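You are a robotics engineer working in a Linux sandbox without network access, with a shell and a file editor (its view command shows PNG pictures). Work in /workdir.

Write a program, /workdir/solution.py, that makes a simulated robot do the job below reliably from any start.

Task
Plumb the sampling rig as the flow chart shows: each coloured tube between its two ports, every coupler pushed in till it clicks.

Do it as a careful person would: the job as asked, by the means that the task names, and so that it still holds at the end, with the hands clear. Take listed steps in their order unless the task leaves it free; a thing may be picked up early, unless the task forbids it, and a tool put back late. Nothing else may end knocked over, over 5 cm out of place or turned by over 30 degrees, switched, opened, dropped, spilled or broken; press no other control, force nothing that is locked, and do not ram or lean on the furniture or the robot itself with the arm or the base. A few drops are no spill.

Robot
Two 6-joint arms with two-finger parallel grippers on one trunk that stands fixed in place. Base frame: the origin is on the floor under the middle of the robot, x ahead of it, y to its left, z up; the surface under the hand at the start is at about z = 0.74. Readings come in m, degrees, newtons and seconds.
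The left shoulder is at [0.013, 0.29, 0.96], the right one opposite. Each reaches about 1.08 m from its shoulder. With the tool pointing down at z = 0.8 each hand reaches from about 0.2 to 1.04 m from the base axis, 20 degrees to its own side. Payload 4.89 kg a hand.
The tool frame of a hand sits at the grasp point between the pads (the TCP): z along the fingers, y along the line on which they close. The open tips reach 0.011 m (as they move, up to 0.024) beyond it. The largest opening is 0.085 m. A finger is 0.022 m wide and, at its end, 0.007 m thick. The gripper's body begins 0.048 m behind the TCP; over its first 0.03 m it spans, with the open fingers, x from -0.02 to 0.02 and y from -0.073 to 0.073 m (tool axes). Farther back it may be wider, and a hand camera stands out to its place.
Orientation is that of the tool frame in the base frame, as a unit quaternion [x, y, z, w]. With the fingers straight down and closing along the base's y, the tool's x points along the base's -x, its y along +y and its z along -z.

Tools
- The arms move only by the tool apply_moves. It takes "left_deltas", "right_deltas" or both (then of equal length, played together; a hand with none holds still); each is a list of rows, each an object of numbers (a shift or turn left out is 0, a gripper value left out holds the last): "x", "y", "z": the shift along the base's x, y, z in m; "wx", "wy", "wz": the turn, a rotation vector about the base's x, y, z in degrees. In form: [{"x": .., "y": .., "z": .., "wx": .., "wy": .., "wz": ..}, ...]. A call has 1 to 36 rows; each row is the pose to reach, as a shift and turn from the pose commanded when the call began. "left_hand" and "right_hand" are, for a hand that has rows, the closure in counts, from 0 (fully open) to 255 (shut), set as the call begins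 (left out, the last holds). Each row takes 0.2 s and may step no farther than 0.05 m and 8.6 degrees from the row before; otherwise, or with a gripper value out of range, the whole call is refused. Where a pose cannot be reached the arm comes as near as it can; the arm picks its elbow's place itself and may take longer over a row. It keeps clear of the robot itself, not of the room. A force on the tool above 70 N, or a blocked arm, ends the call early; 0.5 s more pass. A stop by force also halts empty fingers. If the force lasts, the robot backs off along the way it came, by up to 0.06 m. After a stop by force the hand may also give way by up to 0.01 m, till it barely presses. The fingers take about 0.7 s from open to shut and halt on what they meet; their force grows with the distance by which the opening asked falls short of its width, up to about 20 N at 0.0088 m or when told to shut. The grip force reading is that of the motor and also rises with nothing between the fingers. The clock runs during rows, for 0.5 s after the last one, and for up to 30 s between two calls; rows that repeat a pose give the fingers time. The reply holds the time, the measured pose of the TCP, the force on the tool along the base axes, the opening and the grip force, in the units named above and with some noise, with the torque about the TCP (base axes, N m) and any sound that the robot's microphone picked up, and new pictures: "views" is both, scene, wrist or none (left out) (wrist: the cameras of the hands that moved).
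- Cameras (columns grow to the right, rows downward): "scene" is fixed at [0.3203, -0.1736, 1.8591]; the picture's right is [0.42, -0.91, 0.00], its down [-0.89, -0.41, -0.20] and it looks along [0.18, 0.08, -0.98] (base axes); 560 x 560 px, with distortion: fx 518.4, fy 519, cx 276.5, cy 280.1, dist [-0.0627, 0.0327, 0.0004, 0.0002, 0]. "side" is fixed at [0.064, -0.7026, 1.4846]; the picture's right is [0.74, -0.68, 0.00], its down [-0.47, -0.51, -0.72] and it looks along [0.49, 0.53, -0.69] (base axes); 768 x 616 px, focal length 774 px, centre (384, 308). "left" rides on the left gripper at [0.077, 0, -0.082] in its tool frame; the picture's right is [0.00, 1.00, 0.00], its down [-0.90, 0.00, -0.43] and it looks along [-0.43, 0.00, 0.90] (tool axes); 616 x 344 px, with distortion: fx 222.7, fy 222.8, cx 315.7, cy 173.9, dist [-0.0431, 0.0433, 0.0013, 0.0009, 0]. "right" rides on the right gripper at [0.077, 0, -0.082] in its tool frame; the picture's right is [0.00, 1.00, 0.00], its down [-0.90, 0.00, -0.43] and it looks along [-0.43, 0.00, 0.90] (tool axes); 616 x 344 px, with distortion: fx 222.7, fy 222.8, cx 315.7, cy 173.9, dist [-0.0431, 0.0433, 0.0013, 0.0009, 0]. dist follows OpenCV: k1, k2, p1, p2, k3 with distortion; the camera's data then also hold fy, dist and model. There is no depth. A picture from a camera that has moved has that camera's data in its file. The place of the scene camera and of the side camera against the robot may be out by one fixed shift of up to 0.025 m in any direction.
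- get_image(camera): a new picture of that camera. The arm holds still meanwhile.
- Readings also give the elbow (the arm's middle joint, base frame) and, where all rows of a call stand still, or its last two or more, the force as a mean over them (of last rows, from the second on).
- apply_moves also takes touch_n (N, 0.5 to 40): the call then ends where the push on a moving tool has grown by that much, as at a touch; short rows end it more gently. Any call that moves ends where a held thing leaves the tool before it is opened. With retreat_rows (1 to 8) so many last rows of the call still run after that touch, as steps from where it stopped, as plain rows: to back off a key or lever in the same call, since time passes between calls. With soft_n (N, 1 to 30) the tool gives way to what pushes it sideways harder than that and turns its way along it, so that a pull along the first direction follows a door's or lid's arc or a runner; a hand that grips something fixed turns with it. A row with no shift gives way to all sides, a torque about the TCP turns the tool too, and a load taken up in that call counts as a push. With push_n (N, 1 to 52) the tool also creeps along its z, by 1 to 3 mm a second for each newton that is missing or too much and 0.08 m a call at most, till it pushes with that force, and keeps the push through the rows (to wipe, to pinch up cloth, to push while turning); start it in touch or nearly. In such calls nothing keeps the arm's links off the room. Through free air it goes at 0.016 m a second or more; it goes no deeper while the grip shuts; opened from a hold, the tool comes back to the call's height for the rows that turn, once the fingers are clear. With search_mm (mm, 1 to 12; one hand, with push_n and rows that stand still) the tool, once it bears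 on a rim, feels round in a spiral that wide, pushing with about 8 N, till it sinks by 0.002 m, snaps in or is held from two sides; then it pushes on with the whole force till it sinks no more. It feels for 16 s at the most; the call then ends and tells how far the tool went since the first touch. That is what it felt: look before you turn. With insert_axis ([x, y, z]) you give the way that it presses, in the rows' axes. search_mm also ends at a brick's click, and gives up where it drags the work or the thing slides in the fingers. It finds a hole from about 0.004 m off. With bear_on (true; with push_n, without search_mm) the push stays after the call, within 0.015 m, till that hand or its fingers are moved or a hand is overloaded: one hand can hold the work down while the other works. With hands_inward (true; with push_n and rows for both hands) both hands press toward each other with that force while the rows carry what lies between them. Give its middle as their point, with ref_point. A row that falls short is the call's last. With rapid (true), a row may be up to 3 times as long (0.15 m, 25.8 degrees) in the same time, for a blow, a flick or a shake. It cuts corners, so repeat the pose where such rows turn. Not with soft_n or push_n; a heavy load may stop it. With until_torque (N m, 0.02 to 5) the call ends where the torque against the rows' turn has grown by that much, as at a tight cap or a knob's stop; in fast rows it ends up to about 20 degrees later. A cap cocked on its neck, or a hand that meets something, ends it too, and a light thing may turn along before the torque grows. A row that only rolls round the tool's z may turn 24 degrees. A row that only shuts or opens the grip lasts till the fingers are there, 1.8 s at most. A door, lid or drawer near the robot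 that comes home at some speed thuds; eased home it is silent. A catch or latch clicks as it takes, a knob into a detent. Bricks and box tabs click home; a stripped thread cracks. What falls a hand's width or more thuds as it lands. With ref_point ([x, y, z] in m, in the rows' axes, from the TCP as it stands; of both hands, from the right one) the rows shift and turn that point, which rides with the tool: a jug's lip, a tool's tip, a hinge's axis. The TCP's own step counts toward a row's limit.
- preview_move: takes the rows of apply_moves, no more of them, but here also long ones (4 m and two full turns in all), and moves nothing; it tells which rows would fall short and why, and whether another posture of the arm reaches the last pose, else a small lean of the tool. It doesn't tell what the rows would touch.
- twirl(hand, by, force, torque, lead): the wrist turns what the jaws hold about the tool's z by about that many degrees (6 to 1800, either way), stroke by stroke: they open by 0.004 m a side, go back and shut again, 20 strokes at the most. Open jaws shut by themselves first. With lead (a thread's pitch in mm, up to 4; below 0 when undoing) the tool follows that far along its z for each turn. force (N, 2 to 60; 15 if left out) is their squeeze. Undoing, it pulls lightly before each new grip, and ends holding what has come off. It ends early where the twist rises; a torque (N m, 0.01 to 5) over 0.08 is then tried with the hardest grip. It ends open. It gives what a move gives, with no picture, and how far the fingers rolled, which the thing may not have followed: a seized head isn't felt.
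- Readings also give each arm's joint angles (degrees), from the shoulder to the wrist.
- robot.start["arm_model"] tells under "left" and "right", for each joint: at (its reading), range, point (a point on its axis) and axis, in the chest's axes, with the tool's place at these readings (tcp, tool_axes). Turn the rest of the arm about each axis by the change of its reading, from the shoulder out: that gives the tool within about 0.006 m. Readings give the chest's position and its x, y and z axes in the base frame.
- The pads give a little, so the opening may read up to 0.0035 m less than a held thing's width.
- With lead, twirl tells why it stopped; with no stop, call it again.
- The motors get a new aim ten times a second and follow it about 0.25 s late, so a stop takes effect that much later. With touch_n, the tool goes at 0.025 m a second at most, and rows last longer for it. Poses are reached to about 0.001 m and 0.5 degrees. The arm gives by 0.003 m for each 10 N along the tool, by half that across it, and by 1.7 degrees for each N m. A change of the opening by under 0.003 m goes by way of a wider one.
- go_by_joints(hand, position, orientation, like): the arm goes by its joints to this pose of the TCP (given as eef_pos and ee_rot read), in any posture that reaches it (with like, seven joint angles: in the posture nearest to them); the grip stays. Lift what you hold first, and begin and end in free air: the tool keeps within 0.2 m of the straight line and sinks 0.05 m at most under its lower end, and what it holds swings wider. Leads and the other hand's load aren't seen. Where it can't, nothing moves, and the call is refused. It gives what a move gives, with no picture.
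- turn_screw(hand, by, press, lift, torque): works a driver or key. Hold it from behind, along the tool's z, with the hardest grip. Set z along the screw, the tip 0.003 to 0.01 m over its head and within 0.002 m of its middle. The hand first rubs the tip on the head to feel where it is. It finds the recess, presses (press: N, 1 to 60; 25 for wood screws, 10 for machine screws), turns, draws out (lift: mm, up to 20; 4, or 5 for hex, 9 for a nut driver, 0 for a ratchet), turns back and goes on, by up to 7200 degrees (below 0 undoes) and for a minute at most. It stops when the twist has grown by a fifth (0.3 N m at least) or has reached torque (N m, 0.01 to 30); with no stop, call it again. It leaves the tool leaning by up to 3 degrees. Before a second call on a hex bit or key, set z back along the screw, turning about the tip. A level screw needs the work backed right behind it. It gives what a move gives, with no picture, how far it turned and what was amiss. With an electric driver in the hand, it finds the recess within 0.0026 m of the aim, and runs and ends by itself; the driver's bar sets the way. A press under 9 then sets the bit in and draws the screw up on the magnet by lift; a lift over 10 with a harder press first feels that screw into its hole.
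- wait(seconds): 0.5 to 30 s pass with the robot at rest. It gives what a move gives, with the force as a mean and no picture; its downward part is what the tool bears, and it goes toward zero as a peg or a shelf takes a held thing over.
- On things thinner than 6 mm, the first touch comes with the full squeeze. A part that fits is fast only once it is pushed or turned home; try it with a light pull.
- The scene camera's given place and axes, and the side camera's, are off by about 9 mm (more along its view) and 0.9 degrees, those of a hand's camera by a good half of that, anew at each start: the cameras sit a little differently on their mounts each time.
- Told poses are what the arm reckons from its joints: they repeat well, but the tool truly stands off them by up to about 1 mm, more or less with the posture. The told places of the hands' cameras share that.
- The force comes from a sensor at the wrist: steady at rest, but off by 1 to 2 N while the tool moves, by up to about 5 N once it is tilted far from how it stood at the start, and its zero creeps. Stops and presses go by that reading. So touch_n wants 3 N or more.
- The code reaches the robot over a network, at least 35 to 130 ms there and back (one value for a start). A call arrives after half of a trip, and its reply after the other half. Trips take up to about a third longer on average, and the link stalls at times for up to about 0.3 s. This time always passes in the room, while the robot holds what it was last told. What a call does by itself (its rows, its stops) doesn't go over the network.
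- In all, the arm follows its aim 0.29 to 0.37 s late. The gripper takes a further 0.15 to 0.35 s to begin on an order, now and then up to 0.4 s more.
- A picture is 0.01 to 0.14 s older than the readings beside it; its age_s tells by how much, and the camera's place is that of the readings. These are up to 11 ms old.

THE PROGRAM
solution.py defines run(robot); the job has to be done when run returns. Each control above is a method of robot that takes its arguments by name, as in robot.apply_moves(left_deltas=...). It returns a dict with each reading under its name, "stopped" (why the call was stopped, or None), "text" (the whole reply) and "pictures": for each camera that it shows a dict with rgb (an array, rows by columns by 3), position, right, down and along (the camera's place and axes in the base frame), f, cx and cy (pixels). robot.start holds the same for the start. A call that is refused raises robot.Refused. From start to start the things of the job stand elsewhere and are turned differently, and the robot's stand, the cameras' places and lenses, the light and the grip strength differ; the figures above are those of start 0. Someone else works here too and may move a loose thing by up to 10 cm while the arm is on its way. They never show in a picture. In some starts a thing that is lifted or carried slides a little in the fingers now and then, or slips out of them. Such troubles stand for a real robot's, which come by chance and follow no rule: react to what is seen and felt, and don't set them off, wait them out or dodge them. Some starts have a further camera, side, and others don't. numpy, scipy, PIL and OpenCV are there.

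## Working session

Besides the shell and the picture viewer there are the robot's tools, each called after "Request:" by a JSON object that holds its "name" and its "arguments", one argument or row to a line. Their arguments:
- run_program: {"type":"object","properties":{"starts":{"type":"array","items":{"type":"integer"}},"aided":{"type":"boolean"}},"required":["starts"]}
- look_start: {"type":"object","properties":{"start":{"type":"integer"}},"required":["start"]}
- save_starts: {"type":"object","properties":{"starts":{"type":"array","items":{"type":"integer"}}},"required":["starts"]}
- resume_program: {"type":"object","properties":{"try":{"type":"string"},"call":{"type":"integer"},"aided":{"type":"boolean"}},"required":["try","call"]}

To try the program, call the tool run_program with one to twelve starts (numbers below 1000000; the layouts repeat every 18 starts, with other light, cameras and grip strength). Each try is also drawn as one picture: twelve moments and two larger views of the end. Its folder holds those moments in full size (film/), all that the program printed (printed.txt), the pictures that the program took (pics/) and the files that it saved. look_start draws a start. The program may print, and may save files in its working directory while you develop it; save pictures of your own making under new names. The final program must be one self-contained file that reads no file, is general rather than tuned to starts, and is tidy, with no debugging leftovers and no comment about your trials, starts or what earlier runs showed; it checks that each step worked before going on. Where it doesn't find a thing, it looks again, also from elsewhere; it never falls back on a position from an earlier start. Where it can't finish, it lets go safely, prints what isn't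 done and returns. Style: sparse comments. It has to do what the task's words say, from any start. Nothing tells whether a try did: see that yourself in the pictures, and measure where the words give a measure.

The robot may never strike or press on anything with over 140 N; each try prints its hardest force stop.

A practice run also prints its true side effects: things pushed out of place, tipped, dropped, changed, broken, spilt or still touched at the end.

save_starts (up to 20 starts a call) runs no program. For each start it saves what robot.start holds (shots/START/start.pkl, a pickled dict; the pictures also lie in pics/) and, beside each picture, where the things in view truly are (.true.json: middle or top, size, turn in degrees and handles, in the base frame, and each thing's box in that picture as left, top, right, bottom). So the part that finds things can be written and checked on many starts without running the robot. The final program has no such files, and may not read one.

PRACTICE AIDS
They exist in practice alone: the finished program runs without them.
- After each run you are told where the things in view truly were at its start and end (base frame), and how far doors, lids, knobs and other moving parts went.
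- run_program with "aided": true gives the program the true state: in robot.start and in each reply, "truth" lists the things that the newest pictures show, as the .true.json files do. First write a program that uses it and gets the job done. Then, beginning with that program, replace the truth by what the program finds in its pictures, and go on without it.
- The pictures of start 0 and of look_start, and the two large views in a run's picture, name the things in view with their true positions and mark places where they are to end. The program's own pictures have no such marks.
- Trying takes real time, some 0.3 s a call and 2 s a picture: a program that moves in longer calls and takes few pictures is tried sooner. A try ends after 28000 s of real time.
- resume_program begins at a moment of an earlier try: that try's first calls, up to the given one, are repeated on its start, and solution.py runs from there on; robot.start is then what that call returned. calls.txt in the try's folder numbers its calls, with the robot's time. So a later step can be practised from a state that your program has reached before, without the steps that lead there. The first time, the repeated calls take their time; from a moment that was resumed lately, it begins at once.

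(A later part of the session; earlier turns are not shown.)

View /workdir/v/a.png

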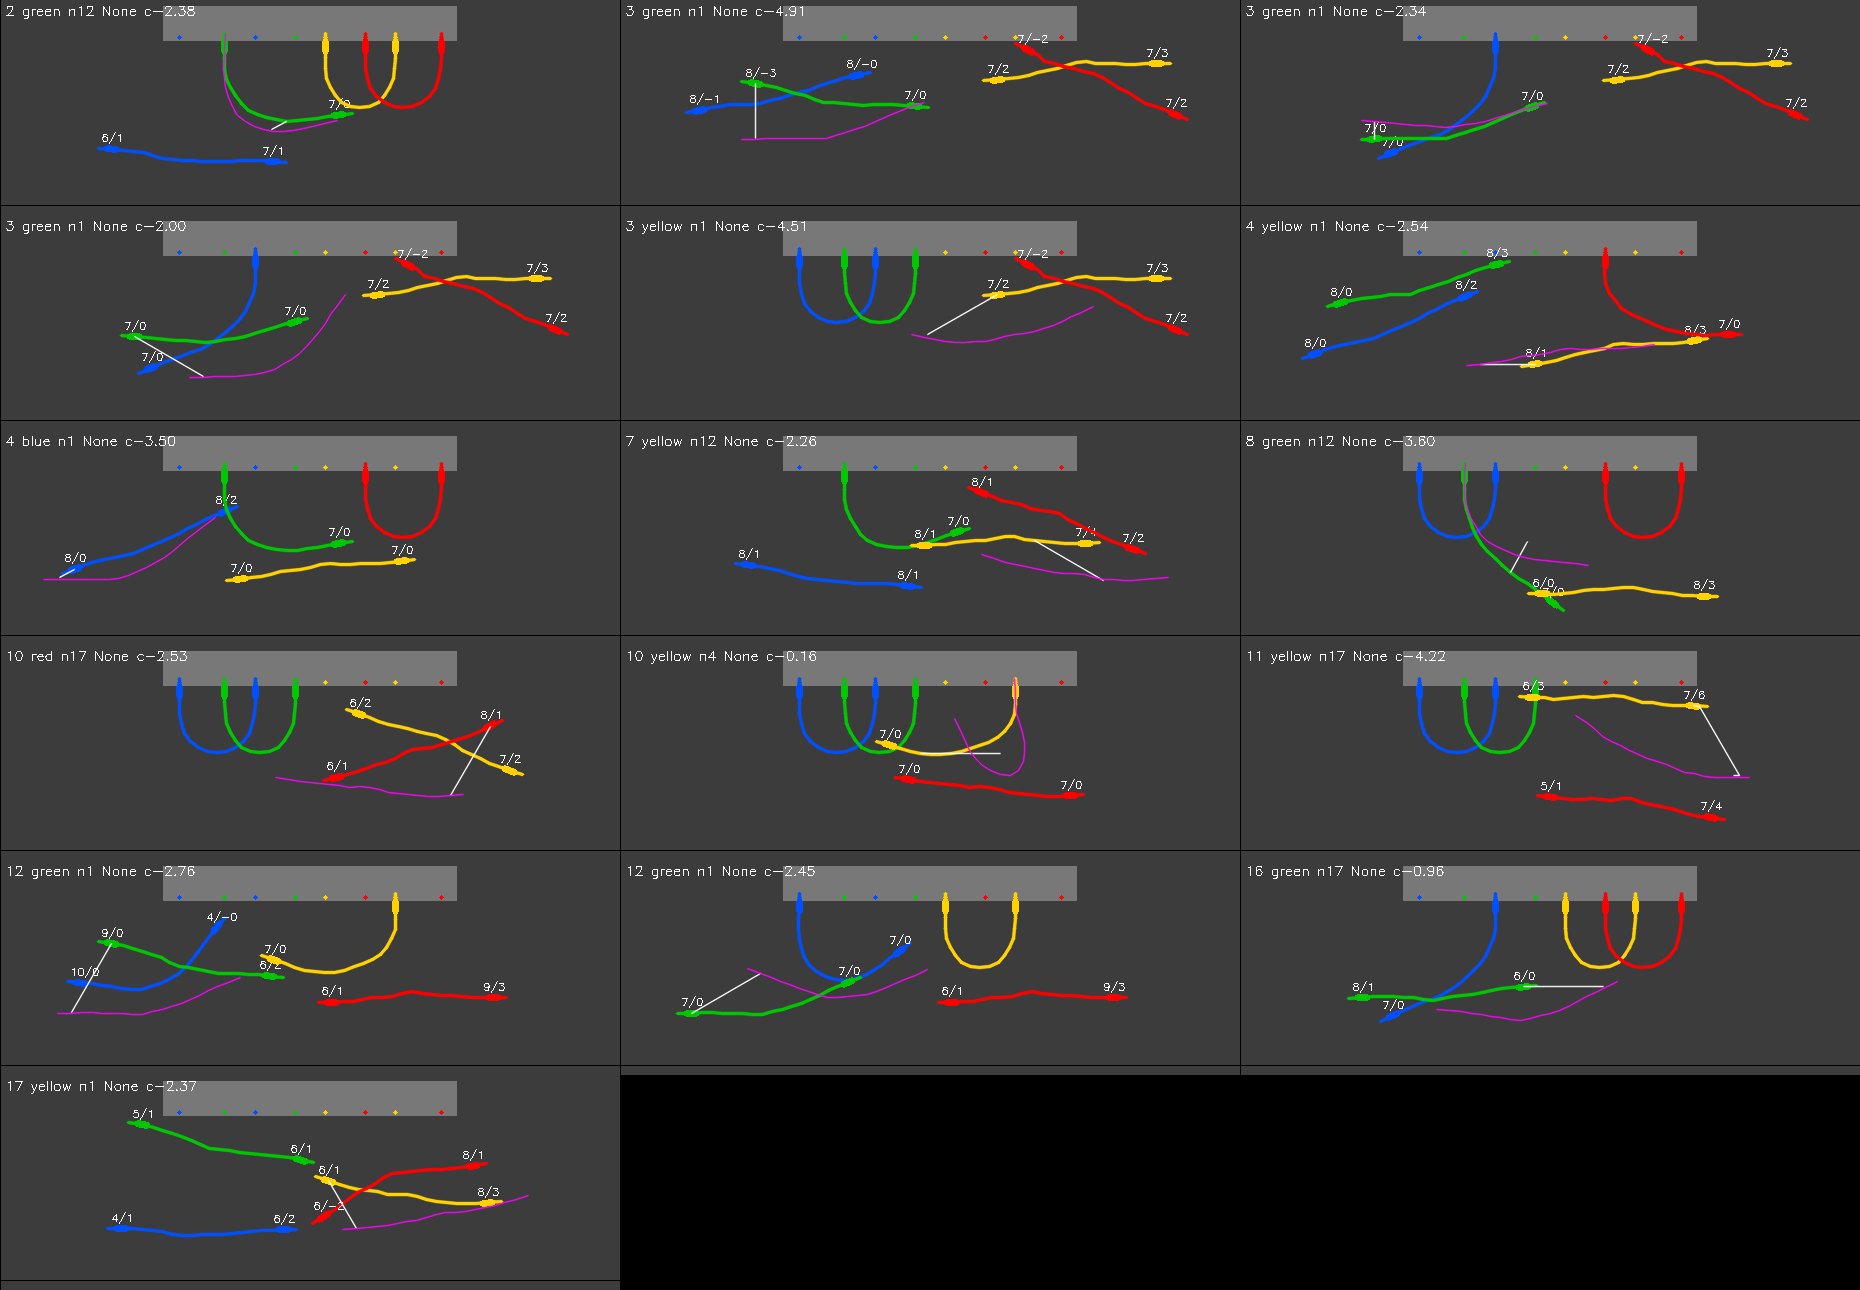

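```bash
cd /workdir && cat build.sh && cat src/p1.py src/p2.py
```

```text
#!/bin/bash
cd /workdir
if [ "$1" = final ]; then cat src/p[1-5].py | grep -v '#DBG$' > solution.py
else cat src/p[1-5].py dev/wrap.py "$@" > solution.py; fi
python -m py_compile solution.py && wc -l solution.py
"""Plumb the sampling rig: each coloured tube between its two ports, every coupler clicked in.

Work frame: origin on the bench under the middle of the rig's front, x into the rig, y to the left, z up.
A hand pose is (x, y, z, yaw, tilt, roll) of the pinch point, where a coupler's axis lies between the pads.
"""
import functools
import itertools
from collections import Counter, namedtuple

import cv2
import numpy as np
from scipy import ndimage
from scipy.optimize import least_squares
from scipy.sparse.csgraph import dijkstra
from scipy.spatial import cKDTree
from scipy.spatial.transform import Rotation

BENCH_Z = 0.74
PORT_Z = 0.045
PORTS = {"sample OUT": 0.262, "sensor OUT": 0.17, "sensor IN": 0.11, "meter IN": 0.03,
         "meter OUT": -0.03, "pump OUT": -0.11, "pump IN": -0.17, "waste IN": -0.262}
CHART = {"blue": ("sample OUT", "sensor IN"), "green": ("sensor OUT", "meter IN"),
         "yellow": ("meter OUT", "pump IN"), "red": ("pump OUT", "waste IN")}
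HUE_SATURATION = {"blue": (218, 0.64), "green": (133, 0.48), "yellow": (43, 0.68), "red": (2, 0.7)}
LANDMARKS = {"blue": (0.0455, 0.262, 0.115), "red": (0.0455, -0.262, 0.115), "yellow": (0.046, 0.14, 0.086)}

PINCH = 0.0205
WIDE, NARROW, SHUT = 150, 180, 255
OPENINGS = {WIDE: 0.035, NARROW: 0.025}
X, Y, Z = np.eye(3)
INWARD, _, UP, _, LEAN, _ = np.eye(6)


def wrap(angle):
    return (angle + 180) % 360 - 180


def unit(v):
    return v / np.maximum(np.linalg.norm(v, axis=-1, keepdims=True), 1e-9)


def bearing(v):
    return np.degrees(np.arctan2(v[..., 1], v[..., 0]))


def attitude(yaw, pitch=0.0, roll=0.0):
    """Axes whose x has this bearing and rises by pitch."""
    return Rotation.from_euler("ZXY", np.stack(np.broadcast_arrays(yaw, roll, -pitch), -1), degrees=True).as_matrix()


def pose_at(point, yaw, tilt, roll=0.0):
    return np.array([*point, yaw, tilt, roll], float)


def place(pose, points):
    return pose[:3] + np.asarray(points) @ attitude(*pose[3:]).T


def backed(pose, distance):
    """The pose drawn back along the fingers."""
    return np.r_[place(pose, distance * Z), pose[3:]]


def port_point(name):
    return np.array([0, PORTS[name], PORT_Z])


def corners(*ranges):
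    return np.array(list(itertools.product(*ranges)), float)


def between(waypoints, count):
    return np.concatenate([np.linspace(a, b, count + 1, axis=-2)[..., 1:, :]
                           for a, b in zip(waypoints, waypoints[1:])], axis=-2)


def finger_parts(opening):
    """Convex pieces of both fingers, about the pinch point."""
    h = opening / 2
    pad = corners((-0.011, 0.011), (h, h + 0.013), (-0.004, 0.04))
    link = np.vstack([corners((-0.014, 0.014), (h, h + 0.032), (0.038,)),
                      corners((-0.02, 0.02), (h,), (0.055,)),
                      corners((-0.02, 0.02), (0.0, 0.062 + 0.3 * h), (0.088, 0.1))])
    return [part * (1, s, 1) for part in (pad, link) for s in (1, -1)]


class Arm:
    def __init__(self, name, start):
        self.name = name
        self.side = 1 if name == "left" else -1
        self.origin, self.heading = np.array([0, 0, BENCH_Z]), 0.0
        self.aim = np.zeros(6)
        self.read(start)
        self.resync()
        picture = start["pictures"][name]
        axes = np.array([picture["right"], picture["down"], picture["along"]])
        self.mount = np.r_[axes @ (picture["position"] - self.tcp), 0, 0, 0]

    def read(self, reply):
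        self.tcp = np.array(reply[self.name + "_eef_pos"])
        self.rot = Rotation.from_quat(reply[self.name + "_ee_rot"]).as_matrix()
        self.opening = reply[self.name + "_opening"]
        force = reply.get(self.name + "_mean force", reply[self.name + "_wrist_force"])
        self.force = np.array(force) @ attitude(self.heading)

    def to_base(self, pose):
        frame = attitude(self.heading)
        rot = frame @ attitude(*pose[3:]) * (-1, 1, -1)
        return self.origin + frame @ pose[:3] - PINCH * rot[:, 2], rot

    def from_base(self, tcp, rot):
        frame = attitude(self.heading)
        yaw, roll, dip = Rotation.from_matrix(frame.T @ rot * (-1, 1, -1)).as_euler("ZXY", degrees=True)
        yaw = self.aim[3] + wrap(yaw - self.aim[3])
        return pose_at((tcp + PINCH * rot[:, 2] - self.origin) @ frame, yaw, -dip, roll)

    @property
    def pose(self):
        return self.from_base(self.tcp, self.rot)

    @property
    def parked(self):
        return pose_at((np.array([0.45, self.side * 0.68, 1.08]) - self.origin) @ attitude(self.heading), 0, 0)

    def resync(self):
        self.aim = self.pose

    def halt(self, poses, on_line):
        """Work out the commanded pose after a call that ended early."""
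        way = between([self.aim, *poses], 30)
        self.aim = way[len(way) // 2]
        self.resync()
        if on_line:
            self.aim = way[np.linalg.norm(way[:, :3] - self.aim[:3], axis=1).argmin()]

    def set_frame(self, origin, heading):
        commanded = self.to_base(self.aim)
        self.origin, self.heading = np.array(origin), heading
        self.aim = self.from_base(*commanded)

    def steps(self, waypoints, step, turn):
        poses = [self.aim]
        for goal in waypoints:
            change = goal - poses[-1]
            count = max(1, np.linalg.norm(change[:3]) / step, np.linalg.norm(change[3:]) / turn)
            poses += list(np.linspace(poses[-1], goal, int(np.ceil(count - 1e-6)) + 1)[1:])
        return poses[1:]

    def rows(self, poses):
        tcp0, rot0 = self.to_base(self.aim)
        rows = []
        for tcp, rot in map(self.to_base, poses):
            turn = Rotation.from_matrix(rot @ rot0.T).as_rotvec(degrees=True)
            rows.append(dict(zip(("x", "y", "z", "wx", "wy", "wz"), np.r_[tcp - tcp0, turn].tolist())))
        return rows


class View:
    """A picture from a hand's camera, placed in the work frame."""

    def __init__(self, arm, picture):
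        self.arm, self.tcp, self.rot, self.opening = arm, arm.tcp, arm.rot, arm.opening
        self.rgb = np.asarray(picture["rgb"])
        self.told = np.array([picture["right"], picture["down"], picture["along"]]).T
        self.focal = np.array([picture["f"], picture.get("fy", picture["f"])])
        self.centre = np.array([picture["cx"], picture["cy"]])
        self.dist = np.array(picture.get("dist", np.zeros(5)), float)
        self.locate(arm.origin, arm.heading, arm.mount)
        self.clear = np.ones(self.rgb.shape[:2], np.float32)
        for part in finger_parts(self.opening):
            outline = self.project(place(arm.pose, part)).clip(-2000, 2000)
            cv2.fillConvexPoly(self.clear, cv2.convexHull(outline.astype(np.int32)), 0)
        self.clear = cv2.erode(self.clear, np.ones((7, 7)))
        self.colour = colour_maps(self.rgb, self.clear > 0)

    def locate(self, origin, heading, mount):
        frame = attitude(heading)
        self.eye = (self.tcp + self.told @ mount[:3] - origin) @ frame
        self.axes = frame.T @ self.told @ Rotation.from_rotvec(mount[3:], degrees=True).as_matrix()

    def project(self, points):
        q = (points - self.eye) @ self.axes
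        depth = np.maximum(q[..., 2], 1e-3)
        x, y = q[..., 0] / depth, q[..., 1] / depth
        k1, k2, p1, p2, k3 = self.dist
        r = np.minimum(x * x + y * y, 4.0)
        gain = 1 + r * (k1 + r * (k2 + r * k3)) + np.clip(2 * (p1 * y + p2 * x), -0.1, 0.1)
        return np.stack([x * gain + p2 * r, y * gain + p1 * r], -1) * self.focal + self.centre

    def sample(self, image, points):
        uv = self.project(points).clip(-9, 9000).astype(np.float32)
        flat = uv.reshape(-1, uv.shape[-2], 2)
        return cv2.remap(image, flat, None, cv2.INTER_LINEAR).reshape(uv.shape[:-1] + image.shape[2:])


def colour_maps(rgb, clear):
    """For each tube colour, how surely each pixel shows it, with the bench taken as grey."""
    image = rgb.astype(np.float32)
    grey = np.median(image[clear], axis=0) + 1
    hue, saturation, value = cv2.split(cv2.cvtColor(image / grey, cv2.COLOR_RGB2HSV))
    vivid = saturation * value / (value + 0.15)
    return {name: np.clip(2 * vivid / full - 0.43, 0, 1) * np.clip((26 - abs(wrap(hue - middle))) / 10, 0, 1)
            for name, (middle, full) in HUE_SATURATION.items()}


class Hands:
    """Moves both arms and keeps track of their commanded poses."""

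    def __init__(self, robot):
        self.robot = robot
        self.arms = [Arm(name, robot.start) for name in ("left", "right")]
        self.clicked = False

    def can_reach(self, paths):
        poses = {arm: arm.steps(path, 0.15, 45) for arm, path in paths.items()}
        count = max(map(len, poses.values()))
        call = {arm.name + "_deltas": arm.rows(way + way[-1:] * (count - len(way))) for arm, way in poses.items()}
        try:
            return "short" not in self.robot.preview_move(**call)["text"]
        except self.robot.Refused:
            return False

    def move(self, paths, grip=None, step=0.045, turn=8.0, rest=0, **options):
        """Take each arm through its waypoints; False if one was stopped or fell short."""
        poses = {arm: arm.steps(path, step, turn) for arm, path in paths.items()}
        count = max(map(len, poses.values())) + rest
        for first in range(0, count, 36):
            call, parts = dict(options), {}
            for arm, way in poses.items():
                parts[arm] = [way[min(i, len(way) - 1)] for i in range(first, min(first + 36, count))]
                call[arm.name + "_deltas"] = arm.rows(parts[arm])
                if grip is not None:
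                    call[arm.name + "_hand"] = int(grip)
            reply = self.robot.apply_moves(**call)
            self.clicked |= any(sound in str(reply.get("heard")) for sound in ("snap", "click"))
            for arm in self.arms:
                arm.read(reply)
            if reply["stopped"] or "short" in reply["text"]:
                for arm, part in parts.items():
                    arm.halt(part, on_line="row's line" in reply["text"])
                return False
            for arm, part in parts.items():
                arm.aim = part[-1]
        return True

    def go(self, arm, *waypoints, **options):
        return self.move({arm: waypoints or [arm.aim]}, **options)

    def look(self, arm):
        return View(arm, self.robot.get_image(camera=arm.name)["pictures"][arm.name])

    def look_from(self, pose_for, **options):
        self.move({arm: [pose_for(arm.side)] for arm in self.arms}, rest=1, **options)
        return [self.look(arm) for arm in self.arms]


def landmark_spots(view, colour):
    """Middles of the cap-sized patches of a colour, taken at the height of that landmark."""
    cell = 0.002
    span = np.arange(-0.45, 0.45, cell)
    grid = np.stack(np.meshgrid(span + view.eye[0], span + view.eye[1], [LANDMARKS[colour][2]]), -1)[:, :, 0]
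    mask = (view.sample(view.colour[colour] * view.clear, grid) > 0.5).astype(np.uint8)
    mask = cv2.morphologyEx(mask, cv2.MORPH_CLOSE, np.ones((5, 5)))
    mask = cv2.morphologyEx(mask, cv2.MORPH_OPEN, np.ones((5, 5) if colour == "yellow" else (9, 9)))
    count, labels = cv2.connectedComponents(mask)
    patches = [grid[labels == i][:, :2] for i in range(1, count)]
    return [patch.mean(0) for patch in patches if 4e-4 < len(patch) * cell ** 2 < 25e-4]


def rig_from_landmarks(views):
    """Origin and heading that put the two bottle caps and the laser label on patches of their colours."""
    model = np.array(list(LANDMARKS.values()))[:, :2]
    spots = [[spot for view in views for spot in landmark_spots(view, colour)] for colour in LANDMARKS]
    fits = []
    for found in map(np.array, itertools.product(*spots)):
        heading = wrap(bearing(found[0] - found[1]) - 90)
        origins = found - model @ attitude(heading)[:2, :2].T
        if abs(heading) < 50 and np.linalg.norm(origins - origins.mean(0), axis=1).max() < 0.014:
            fits.append([*origins.mean(0), heading])
    return np.median(fits, axis=0) if fits else None


def find_rig(hands):
    views = []
    for x, y, z in ((0.55, 0.26, 1.05), (0.62, 0.19, 1.1), (0.42, 0.36, 1.1), (0.66, 0.42, 1.15)):
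        views += hands.look_from(lambda side: pose_at((x, side * y, z - BENCH_Z), 0, 18), grip=NARROW)
        fit = rig_from_landmarks(views)
        if fit is not None:
            for arm in hands.arms:
                arm.set_frame([fit[0], fit[1], BENCH_Z], fit[2])
            return True
    return False


def spot_port(view, name, reach):
    """Pixel of the port's dark hole, looked for within reach of where it should be."""
    cell, half = 0.0004, 19
    point = port_point(name)
    around = point + corners((0,), (-0.008, 0.008), (-0.008, 0.008))
    if unit(point - view.eye)[0] < 0.5 or view.sample(view.clear, around).min() < 1:
        return None
    span = np.arange(-half - int(reach / cell), half + int(reach / cell) + 1) * cell
    grid = point + span[None, :, None] * Y + span[:, None, None] * Z
    patch = view.sample(view.rgb.mean(2, dtype=np.float32), grid)
    radius = np.hypot(*np.mgrid[-half:half + 1, -half:half + 1]) * cell
    hole = cv2.GaussianBlur((radius > 0.0032).astype(np.float32), None, 1.5)
    _, score, _, (col, row) = cv2.minMaxLoc(cv2.matchTemplate(patch, hole, cv2.TM_CCOEFF_NORMED))
    return view.project(grid[row + half, col + half]) if score > 0.75 else None


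def calibrate(arm, views):
    """Fit the rig's place and the camera's mount to the port holes; True if they agree well."""
    prior = np.r_[arm.origin, arm.heading, arm.mount]
    spread = np.array([0.02, 0.02, 0.004, 3, 0.004, 0.004, 0.004, 0.5, 0.5, 0.5])

    def misfit(x):
        for view in views:
            view.locate(x[:3], x[3], x[4:])
        errors = [view.project(point) - pixel for view, point, pixel in seen]
        return np.r_[np.ravel(errors) / 0.3, (x - prior) / spread]

    x = prior
    for reach in (0.018, 0.005):
        seen = [(view, port_point(name), spot_port(view, name, reach)) for view in views for name in PORTS]
        seen = [entry for entry in seen if entry[2] is not None]
        x = least_squares(misfit, x, x_scale=spread, loss="soft_l1").x
        errors = 0.3 * np.linalg.norm(misfit(x)[:-len(x)].reshape(-1, 2), axis=1)
    if (errors < 1).sum() < max(10, 0.75 * len(errors)):
        misfit(prior)
        return False
    arm.mount = x[4:]
    arm.set_frame(x[:3], x[3])
    print("cal", arm.name, len(errors), np.median(errors).round(2), errors.max().round(2), x[:4].round(4), ((x - prior) * np.where(spread < 0.1, 1000, 1)).round(2))  #DBG
    return True


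def measure_rig(hands):
    views, pending = [], list(hands.arms)
    for y, back in ((0.18, 0.0), (0.21, 0.025)):
        for x, shift, z, yaw, tilt in ((-0.04, 0, 0.125, 0, 2), (-0.065, 0.04, 0.095, -38, 22),
                                       (-0.05, 0.06, 0.06, 0, 24), (-0.06, 0, 0.075, 0, 38),
                                       (-0.05, -0.06, 0.06, 0, 24), (-0.065, -0.04, 0.095, 38, 22)):
            views += hands.look_from(lambda side: pose_at((x - back, side * y + shift, z), yaw, tilt))
        pending = [arm for arm in pending if not calibrate(arm, [view for view in views if view.arm is arm])]
        if not pending:
            return True
    return False
```

```bash
cd /workdir && cat src/p3.py
```

```text
RADIUS, HALF_BODY, TIP, TAIL, TUBE_LENGTH = 0.007, 0.013, 0.027, -0.023, 0.28


def prism(*rings):
    """Corners of an eight-sided solid along x, from (x, radius across flats) pairs."""
    angles = np.radians(np.arange(22.5, 360, 45))
    return np.array([(x, 1.082 * r * np.cos(a), 1.082 * r * np.sin(a)) for x, r in rings for a in angles])


BODY = prism((-HALF_BODY, RADIUS), (HALF_BODY, RADIUS))
COLLAR = prism((TAIL, 0.0039), (-HALF_BODY, 0.0051))
STEM = prism((HALF_BODY, 0.003), (TIP, 0.0025))
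STUB = prism((TAIL - 0.012, 0.0025), (TAIL, 0.0025))
SURROUND = prism((TAIL - 0.004, 0.006), (-HALF_BODY, 0.011), (HALF_BODY + 0.005, 0.011))
SAME_LEVEL = (0.01, 0.01, 0.00005, 20, 0.1)


def outside(view, solid, pixels):
    """How many pixels each pixel lies outside the outline of a convex solid."""
    hull = cv2.convexHull(view.project(solid).astype(np.float32))[:, 0].astype(float)
    normals = unit(np.roll(hull, -1, 0) - hull) @ [[0, -1], [1, 0]]
    return (pixels @ normals.T - (hull * normals).sum(1)).max(1)


def coupler_image(view, pose, pixels, bloat):
    def cover(solid, grow):
        return 0.5 + 0.5 * np.tanh(grow - outside(view, place(pose, solid), pixels))

    ahead = (view.eye - pose[:3]) @ attitude(*pose[3:])[:, 0]
    body, stub, collar = cover(BODY, bloat), cover(STUB, bloat), cover(COLLAR, 0)
    if ahead > HALF_BODY:
        body *= 1 - cover(STEM, -bloat)
    if ahead < -HALF_BODY:
        body *= 1 - collar
    if ahead > TAIL:
        stub *= 1 - collar
    return np.maximum(body, stub)


def evidence(view, colour):
    """The colour's map, and a weight that is nil where a finger or another tube may hide it."""
    others = np.max([image for name, image in view.colour.items() if name != colour], axis=0)
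    return view.colour[colour], view.clear * (cv2.dilate(others, np.ones((3, 3))) < 0.7)


def fit_coupler(views, colour, guess, spread=(0.01, 0.01, 0.01, 30, 10)):
    """Pose of the coupler whose outline best matches the views, and the share of mismatch."""
    pose, bloat = np.array(guess[:5], float), 0.4
    prior, spread = np.r_[pose, bloat], np.r_[spread, 0.3]
    for _ in range(2):
        patches = []
        for view in views:
            outline = view.project(place(pose, SURROUND))
            low, high = (np.clip(f(outline, 0), 0, view.clear.shape[::-1]).astype(int) for f in (np.min, np.max))
            pixels = np.mgrid[low[0]:high[0], low[1]:high[1]].reshape(2, -1).T
            shown, weight = (image[pixels[:, 1], pixels[:, 0]] for image in evidence(view, colour))
            keep = (weight > 0.5) & (outside(view, place(pose, SURROUND), pixels) < 0)
            if keep.sum() > 60:
                patches.append((view, pixels[keep], shown[keep]))
        if not patches:
            return pose, 1.0

        def misfit(step):
            x = prior + (step - 1) * spread
            errors = [coupler_image(view, x[:5], pixels, x[5]) - shown for view, pixels, shown in patches]
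            return np.concatenate(errors + [0.5 * (step - 1)])

        fit = least_squares(misfit, 1 + (np.r_[pose, bloat] - prior) / spread, diff_step=2e-3, max_nfev=20)
        *pose, bloat = prior + (fit.x - 1) * spread
        pose = np.array(pose)
    return pose, np.mean(fit.fun[:-6] ** 2)


def fit_held(view, colour, usual):
    """How far above its usual place a held coupler sits, its pitch, and the share of mismatch along its top."""
    span = np.linspace(-0.045, 0.04, 171)
    strip = corners(span, (-0.0012, 0, 0.0012), (0,)).reshape(-1, 3, 3)
    shown = view.sample(view.colour[colour], place(usual, strip)).mean(1)
    gain = np.cumsum(2 * shown - 1)
    rise, pitch = corners(np.arange(-0.012, 0.008, 0.0001), np.radians(np.arange(-30, 30, 0.5))).T
    eye = (view.eye - usual[:3]) @ attitude(*usual[3:])
    error = shown.sum()
    for x, z, sign in ((TAIL, 0.0016, -1), (-HALF_BODY, 0.0046, 1), (HALF_BODY, 0.0078, -1)):
        x, z = x * np.cos(pitch) - z * np.sin(pitch), rise + x * np.sin(pitch) + z * np.cos(pitch)
        error = error + sign * np.interp(eye[0] + (x - eye[0]) * eye[2] / (eye[2] - z), span, gain)
    best = error.argmin()
    return rise[best], np.degrees(pitch[best]), error[best] / len(span)


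def carve(views):
    """For each colour, the cells over the bench that show it in all views that see them."""
    grid = np.stack(np.meshgrid(np.arange(-0.38, 0.14, 0.002), np.arange(0.003, 0.07, 0.004),
                                np.arange(-0.68, 0.68, 0.002), indexing="ij"), -1)[..., [0, 2, 1]]
    grid = grid.astype(np.float32)
    votes, weights = np.zeros((2, *grid.shape[:3], len(CHART)), np.float32)
    for view in views:
        shown, weight = (np.dstack(images) for images in zip(*(evidence(view, colour) for colour in CHART)))
        seen = view.sample(np.dstack([shown * weight, weight]), grid)
        seen *= np.clip((0.62 - np.linalg.norm(grid - view.eye, axis=-1, keepdims=True)) / 0.1, 0, 1)
        votes += seen[..., :len(CHART)]
        weights += seen[..., len(CHART):]
    filled = (votes > 1.2) & (votes > 0.78 * weights)
    filled[(grid[..., 0] > 0) & (abs(grid[..., 1]) < 0.3)] = False
    return {colour: grid[filled[..., i]].astype(float) for i, colour in enumerate(CHART)}


def thin_out(points, spacing):
    return points[np.unique(np.round(points / spacing), axis=0, return_index=True)[1]]


def arc_lengths(line):
    return np.r_[0, np.cumsum(np.linalg.norm(np.diff(line, axis=0), axis=1))]


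def resample(line, count):
    arc = arc_lengths(line)
    return np.stack([np.interp(np.linspace(0, arc[-1], count), arc, column) for column in line.T], 1)


def seated_pose(port):
    return np.r_[port_point(port) - HALF_BODY * X, 0, 0]


def laid_flat(views, colour, pose):
    if abs(pose[2] - RADIUS) > 0.0033 or abs(pose[4]) > 8:
        return pose
    return fit_coupler(views, colour, [*pose[:2], RADIUS, pose[3], 0], spread=SAME_LEVEL)[0]


def find_couplers(views, colour, cells, known):
    """The known couplers, and those that fit the bulkiest lumps of cells, two at most."""
    bulk = cKDTree(cells).query_ball_point(cells, 0.009, return_length=True)
    tried, found, ends = [end[:3] for end in known], [], list(known)
    while len(tried) < 5 and sum(error < 0.04 for _, error in found) + len(known) < 2:
        for point in tried:
            bulk[np.linalg.norm(cells - point, axis=1) < 0.022] = 0
        if bulk.max() < 70:
            break
        middle = cells[bulk.argmax()]
        for _ in range(3):
            lump = cells[np.linalg.norm(cells - middle, axis=1) < 0.018]
            middle = lump.mean(0)
        tried.append(middle)
        yaw = bearing(np.linalg.svd((lump - middle)[:, :2], full_matrices=False)[2][0])
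        found.append(min((fit_coupler(views, colour, [*middle, yaw + flip, 0]) for flip in (0, 180)),
                         key=lambda fit: fit[1]))
    for pose, error in sorted(found, key=lambda fit: fit[1]):
        if error < 0.08 and all(np.linalg.norm(pose[:3] - end[:3]) > 0.012 for end in ends):
            ends.append(laid_flat(views, colour, pose))
    FITS[colour] = [round(float(error), 3) for _, error in found]  #DBG
    return ends[:2]
FITS = {}  #DBG


def trace(cells, ends):
    """The tube's middle line from the first coupler's tail to the second's, or as far as it is seen."""
    nodes, tree = thin_out(cells, 0.004), cKDTree(cells)
    for _ in range(3):
        nodes = np.array([cells[near].mean(0) for near in tree.query_ball_point(nodes, 0.008)])
    nodes = thin_out(nodes, 0.003)
    for end in ends:
        nodes = nodes[np.linalg.norm(nodes - end[:3], axis=1) > -TAIL]
    nodes = np.vstack([place(end, TAIL * X) for end in ends] + [nodes])
    gaps = np.linalg.norm(nodes[:, None] - nodes, axis=2)
    path = [1]
    if len(ends) < 2:
        gaps[gaps > 0.05] = 0
        path = [np.nan_to_num(dijkstra(gaps, indices=0), posinf=-1).argmax()]
    before = dijkstra(1e6 * gaps ** 2, indices=0, return_predecessors=True)[1]
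    while before[path[-1]] >= 0:
        path.append(before[path[-1]])
    line = resample(nodes[path[::-1]], 71)
    line[2:-2] = ndimage.uniform_filter1d(line, 5, axis=0)[2:-2]
    return line


LINKS = np.r_[TIP, -TAIL, np.full(14, TUBE_LENGTH / 14), -TAIL, TIP]
ARC = np.r_[0, np.cumsum(LINKS)]
COUPLER_NODES = (1, 17)
BEAD_ARC = np.linspace(0, ARC[-1], 77)
BEADS = np.array([np.interp(BEAD_ARC, ARC, row) for row in np.eye(len(ARC))]).T
BEAD_RADII = np.where(abs(np.minimum(BEAD_ARC, BEAD_ARC[::-1]) - TIP) < 0.01, RADIUS, 0.003)


def end_yaws(angles):
    """Bearings of the couplers, counted so that turning both to nil leaves the tube in a plain U."""
    return angles[..., [0, -1]] - (180, 360)


class Tube:
    """A tube as a chain of nodes, from the tip of the coupler for its left port to that for its right one."""

    def __init__(self, colour, ends, line, seated, seen_length=np.inf):
        self.colour, self.ports, self.under = colour, CHART[colour], []
        self.loose = [i for i, port in enumerate(self.ports) if port not in seated]
        tips = [place(end, TIP * X) for end in ends]
        nodes = np.vstack([tips[0], ends[0][:3], resample(line, 15), ends[1][:3], tips[1]])
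        angles = np.degrees(np.unwrap(np.radians(bearing(np.diff(nodes, axis=0)))))
        self.seen = ARC - ARC[2] < seen_length
        if self.loose == [0] or (len(self.loose) == 2 and angles.mean() % 360 < 180):
            ends, nodes, angles, self.seen = ends[::-1], nodes[::-1], angles[::-1] + 180, self.seen[::-1]
        excess = {(0,): angles[-1] - 360, (1,): angles[0] - 180}.get(tuple(self.loose), angles.mean() - 270)
        self.nodes, self.angles, self.beads = nodes, angles - 360 * round(excess / 360), BEADS @ nodes
        self.ends = [np.r_[end[:3], yaw, end[4]] for end, yaw in zip(ends, end_yaws(self.angles))]


def find_tube(views, colour, cells, seated):
    """The tube of this colour or None; where its far end is hidden, it is taken to run straight on."""
    known = [seated_pose(port) for port in CHART[colour] if port in seated]
    ends = find_couplers(views, colour, cells, known) if len(cells) > 40 else []
    if not ends:
        return None
    line = trace(cells, ends)
    FITS[colour].append(round(float(arc_lengths(line)[-1]), 2))  #DBG
    if len(known) == 2 or (len(ends) == 2 and 0.7 < arc_lengths(line)[-1] / TUBE_LENGTH < 1.25):
        return Tube(colour, ends, line, seated)
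    line = trace(cells, ends[:1])
    line = line[arc_lengths(line) < TUBE_LENGTH - 0.01]
    length = arc_lengths(line)[-1]
    yaw = bearing(line[-1] - line[-12]) if length > 0.04 else ends[0][3] + 180
    tail, middle = line[-1] + np.outer(TUBE_LENGTH - length - np.array([0, TAIL]), attitude(yaw)[:, 0])
    return Tube(colour, [ends[0], np.r_[middle, yaw, 0]], np.vstack([line, tail]), seated, length)


def note_crossing(views, pair):
    """Where two tubes cross, the one whose colour is broken there lies under the other."""
    lines = [resample(tube.nodes, 300) for tube in pair]
    gaps = np.linalg.norm(lines[0][:, None, :2] - lines[1][:, :2], axis=2)
    if gaps.min() < 0.003:
        pieces = [line[max(i - 8, 0):i + 9] for line, i in zip(lines, np.unravel_index(gaps.argmin(), gaps.shape))]
        whole = [sum(view.sample(view.colour[tube.colour], piece).min() for view in views)
                 for tube, piece in zip(pair, pieces)]
        top = int(np.argmax(whole))
        pair[1 - top].under.append(pair[top])


def find_tubes(views, seated):
    tubes = [find_tube(views, colour, cells, seated) for colour, cells in carve(views).items()]
    tubes = [tube for tube in tubes if tube]
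    for pair in itertools.combinations([tube for tube in tubes if tube.loose], 2):
        note_crossing(views, pair)
    return tubes


def shows_coupler(views, colour, port):
    body = place(seated_pose(port), corners((-0.006, 0, 0.006), (0,), (0.002,)))
    shown = sum(view.sample(view.colour[colour] * view.clear, body).sum() for view in views)
    return shown >= 0.35 * sum(view.sample(view.clear, body).sum() for view in views)
```

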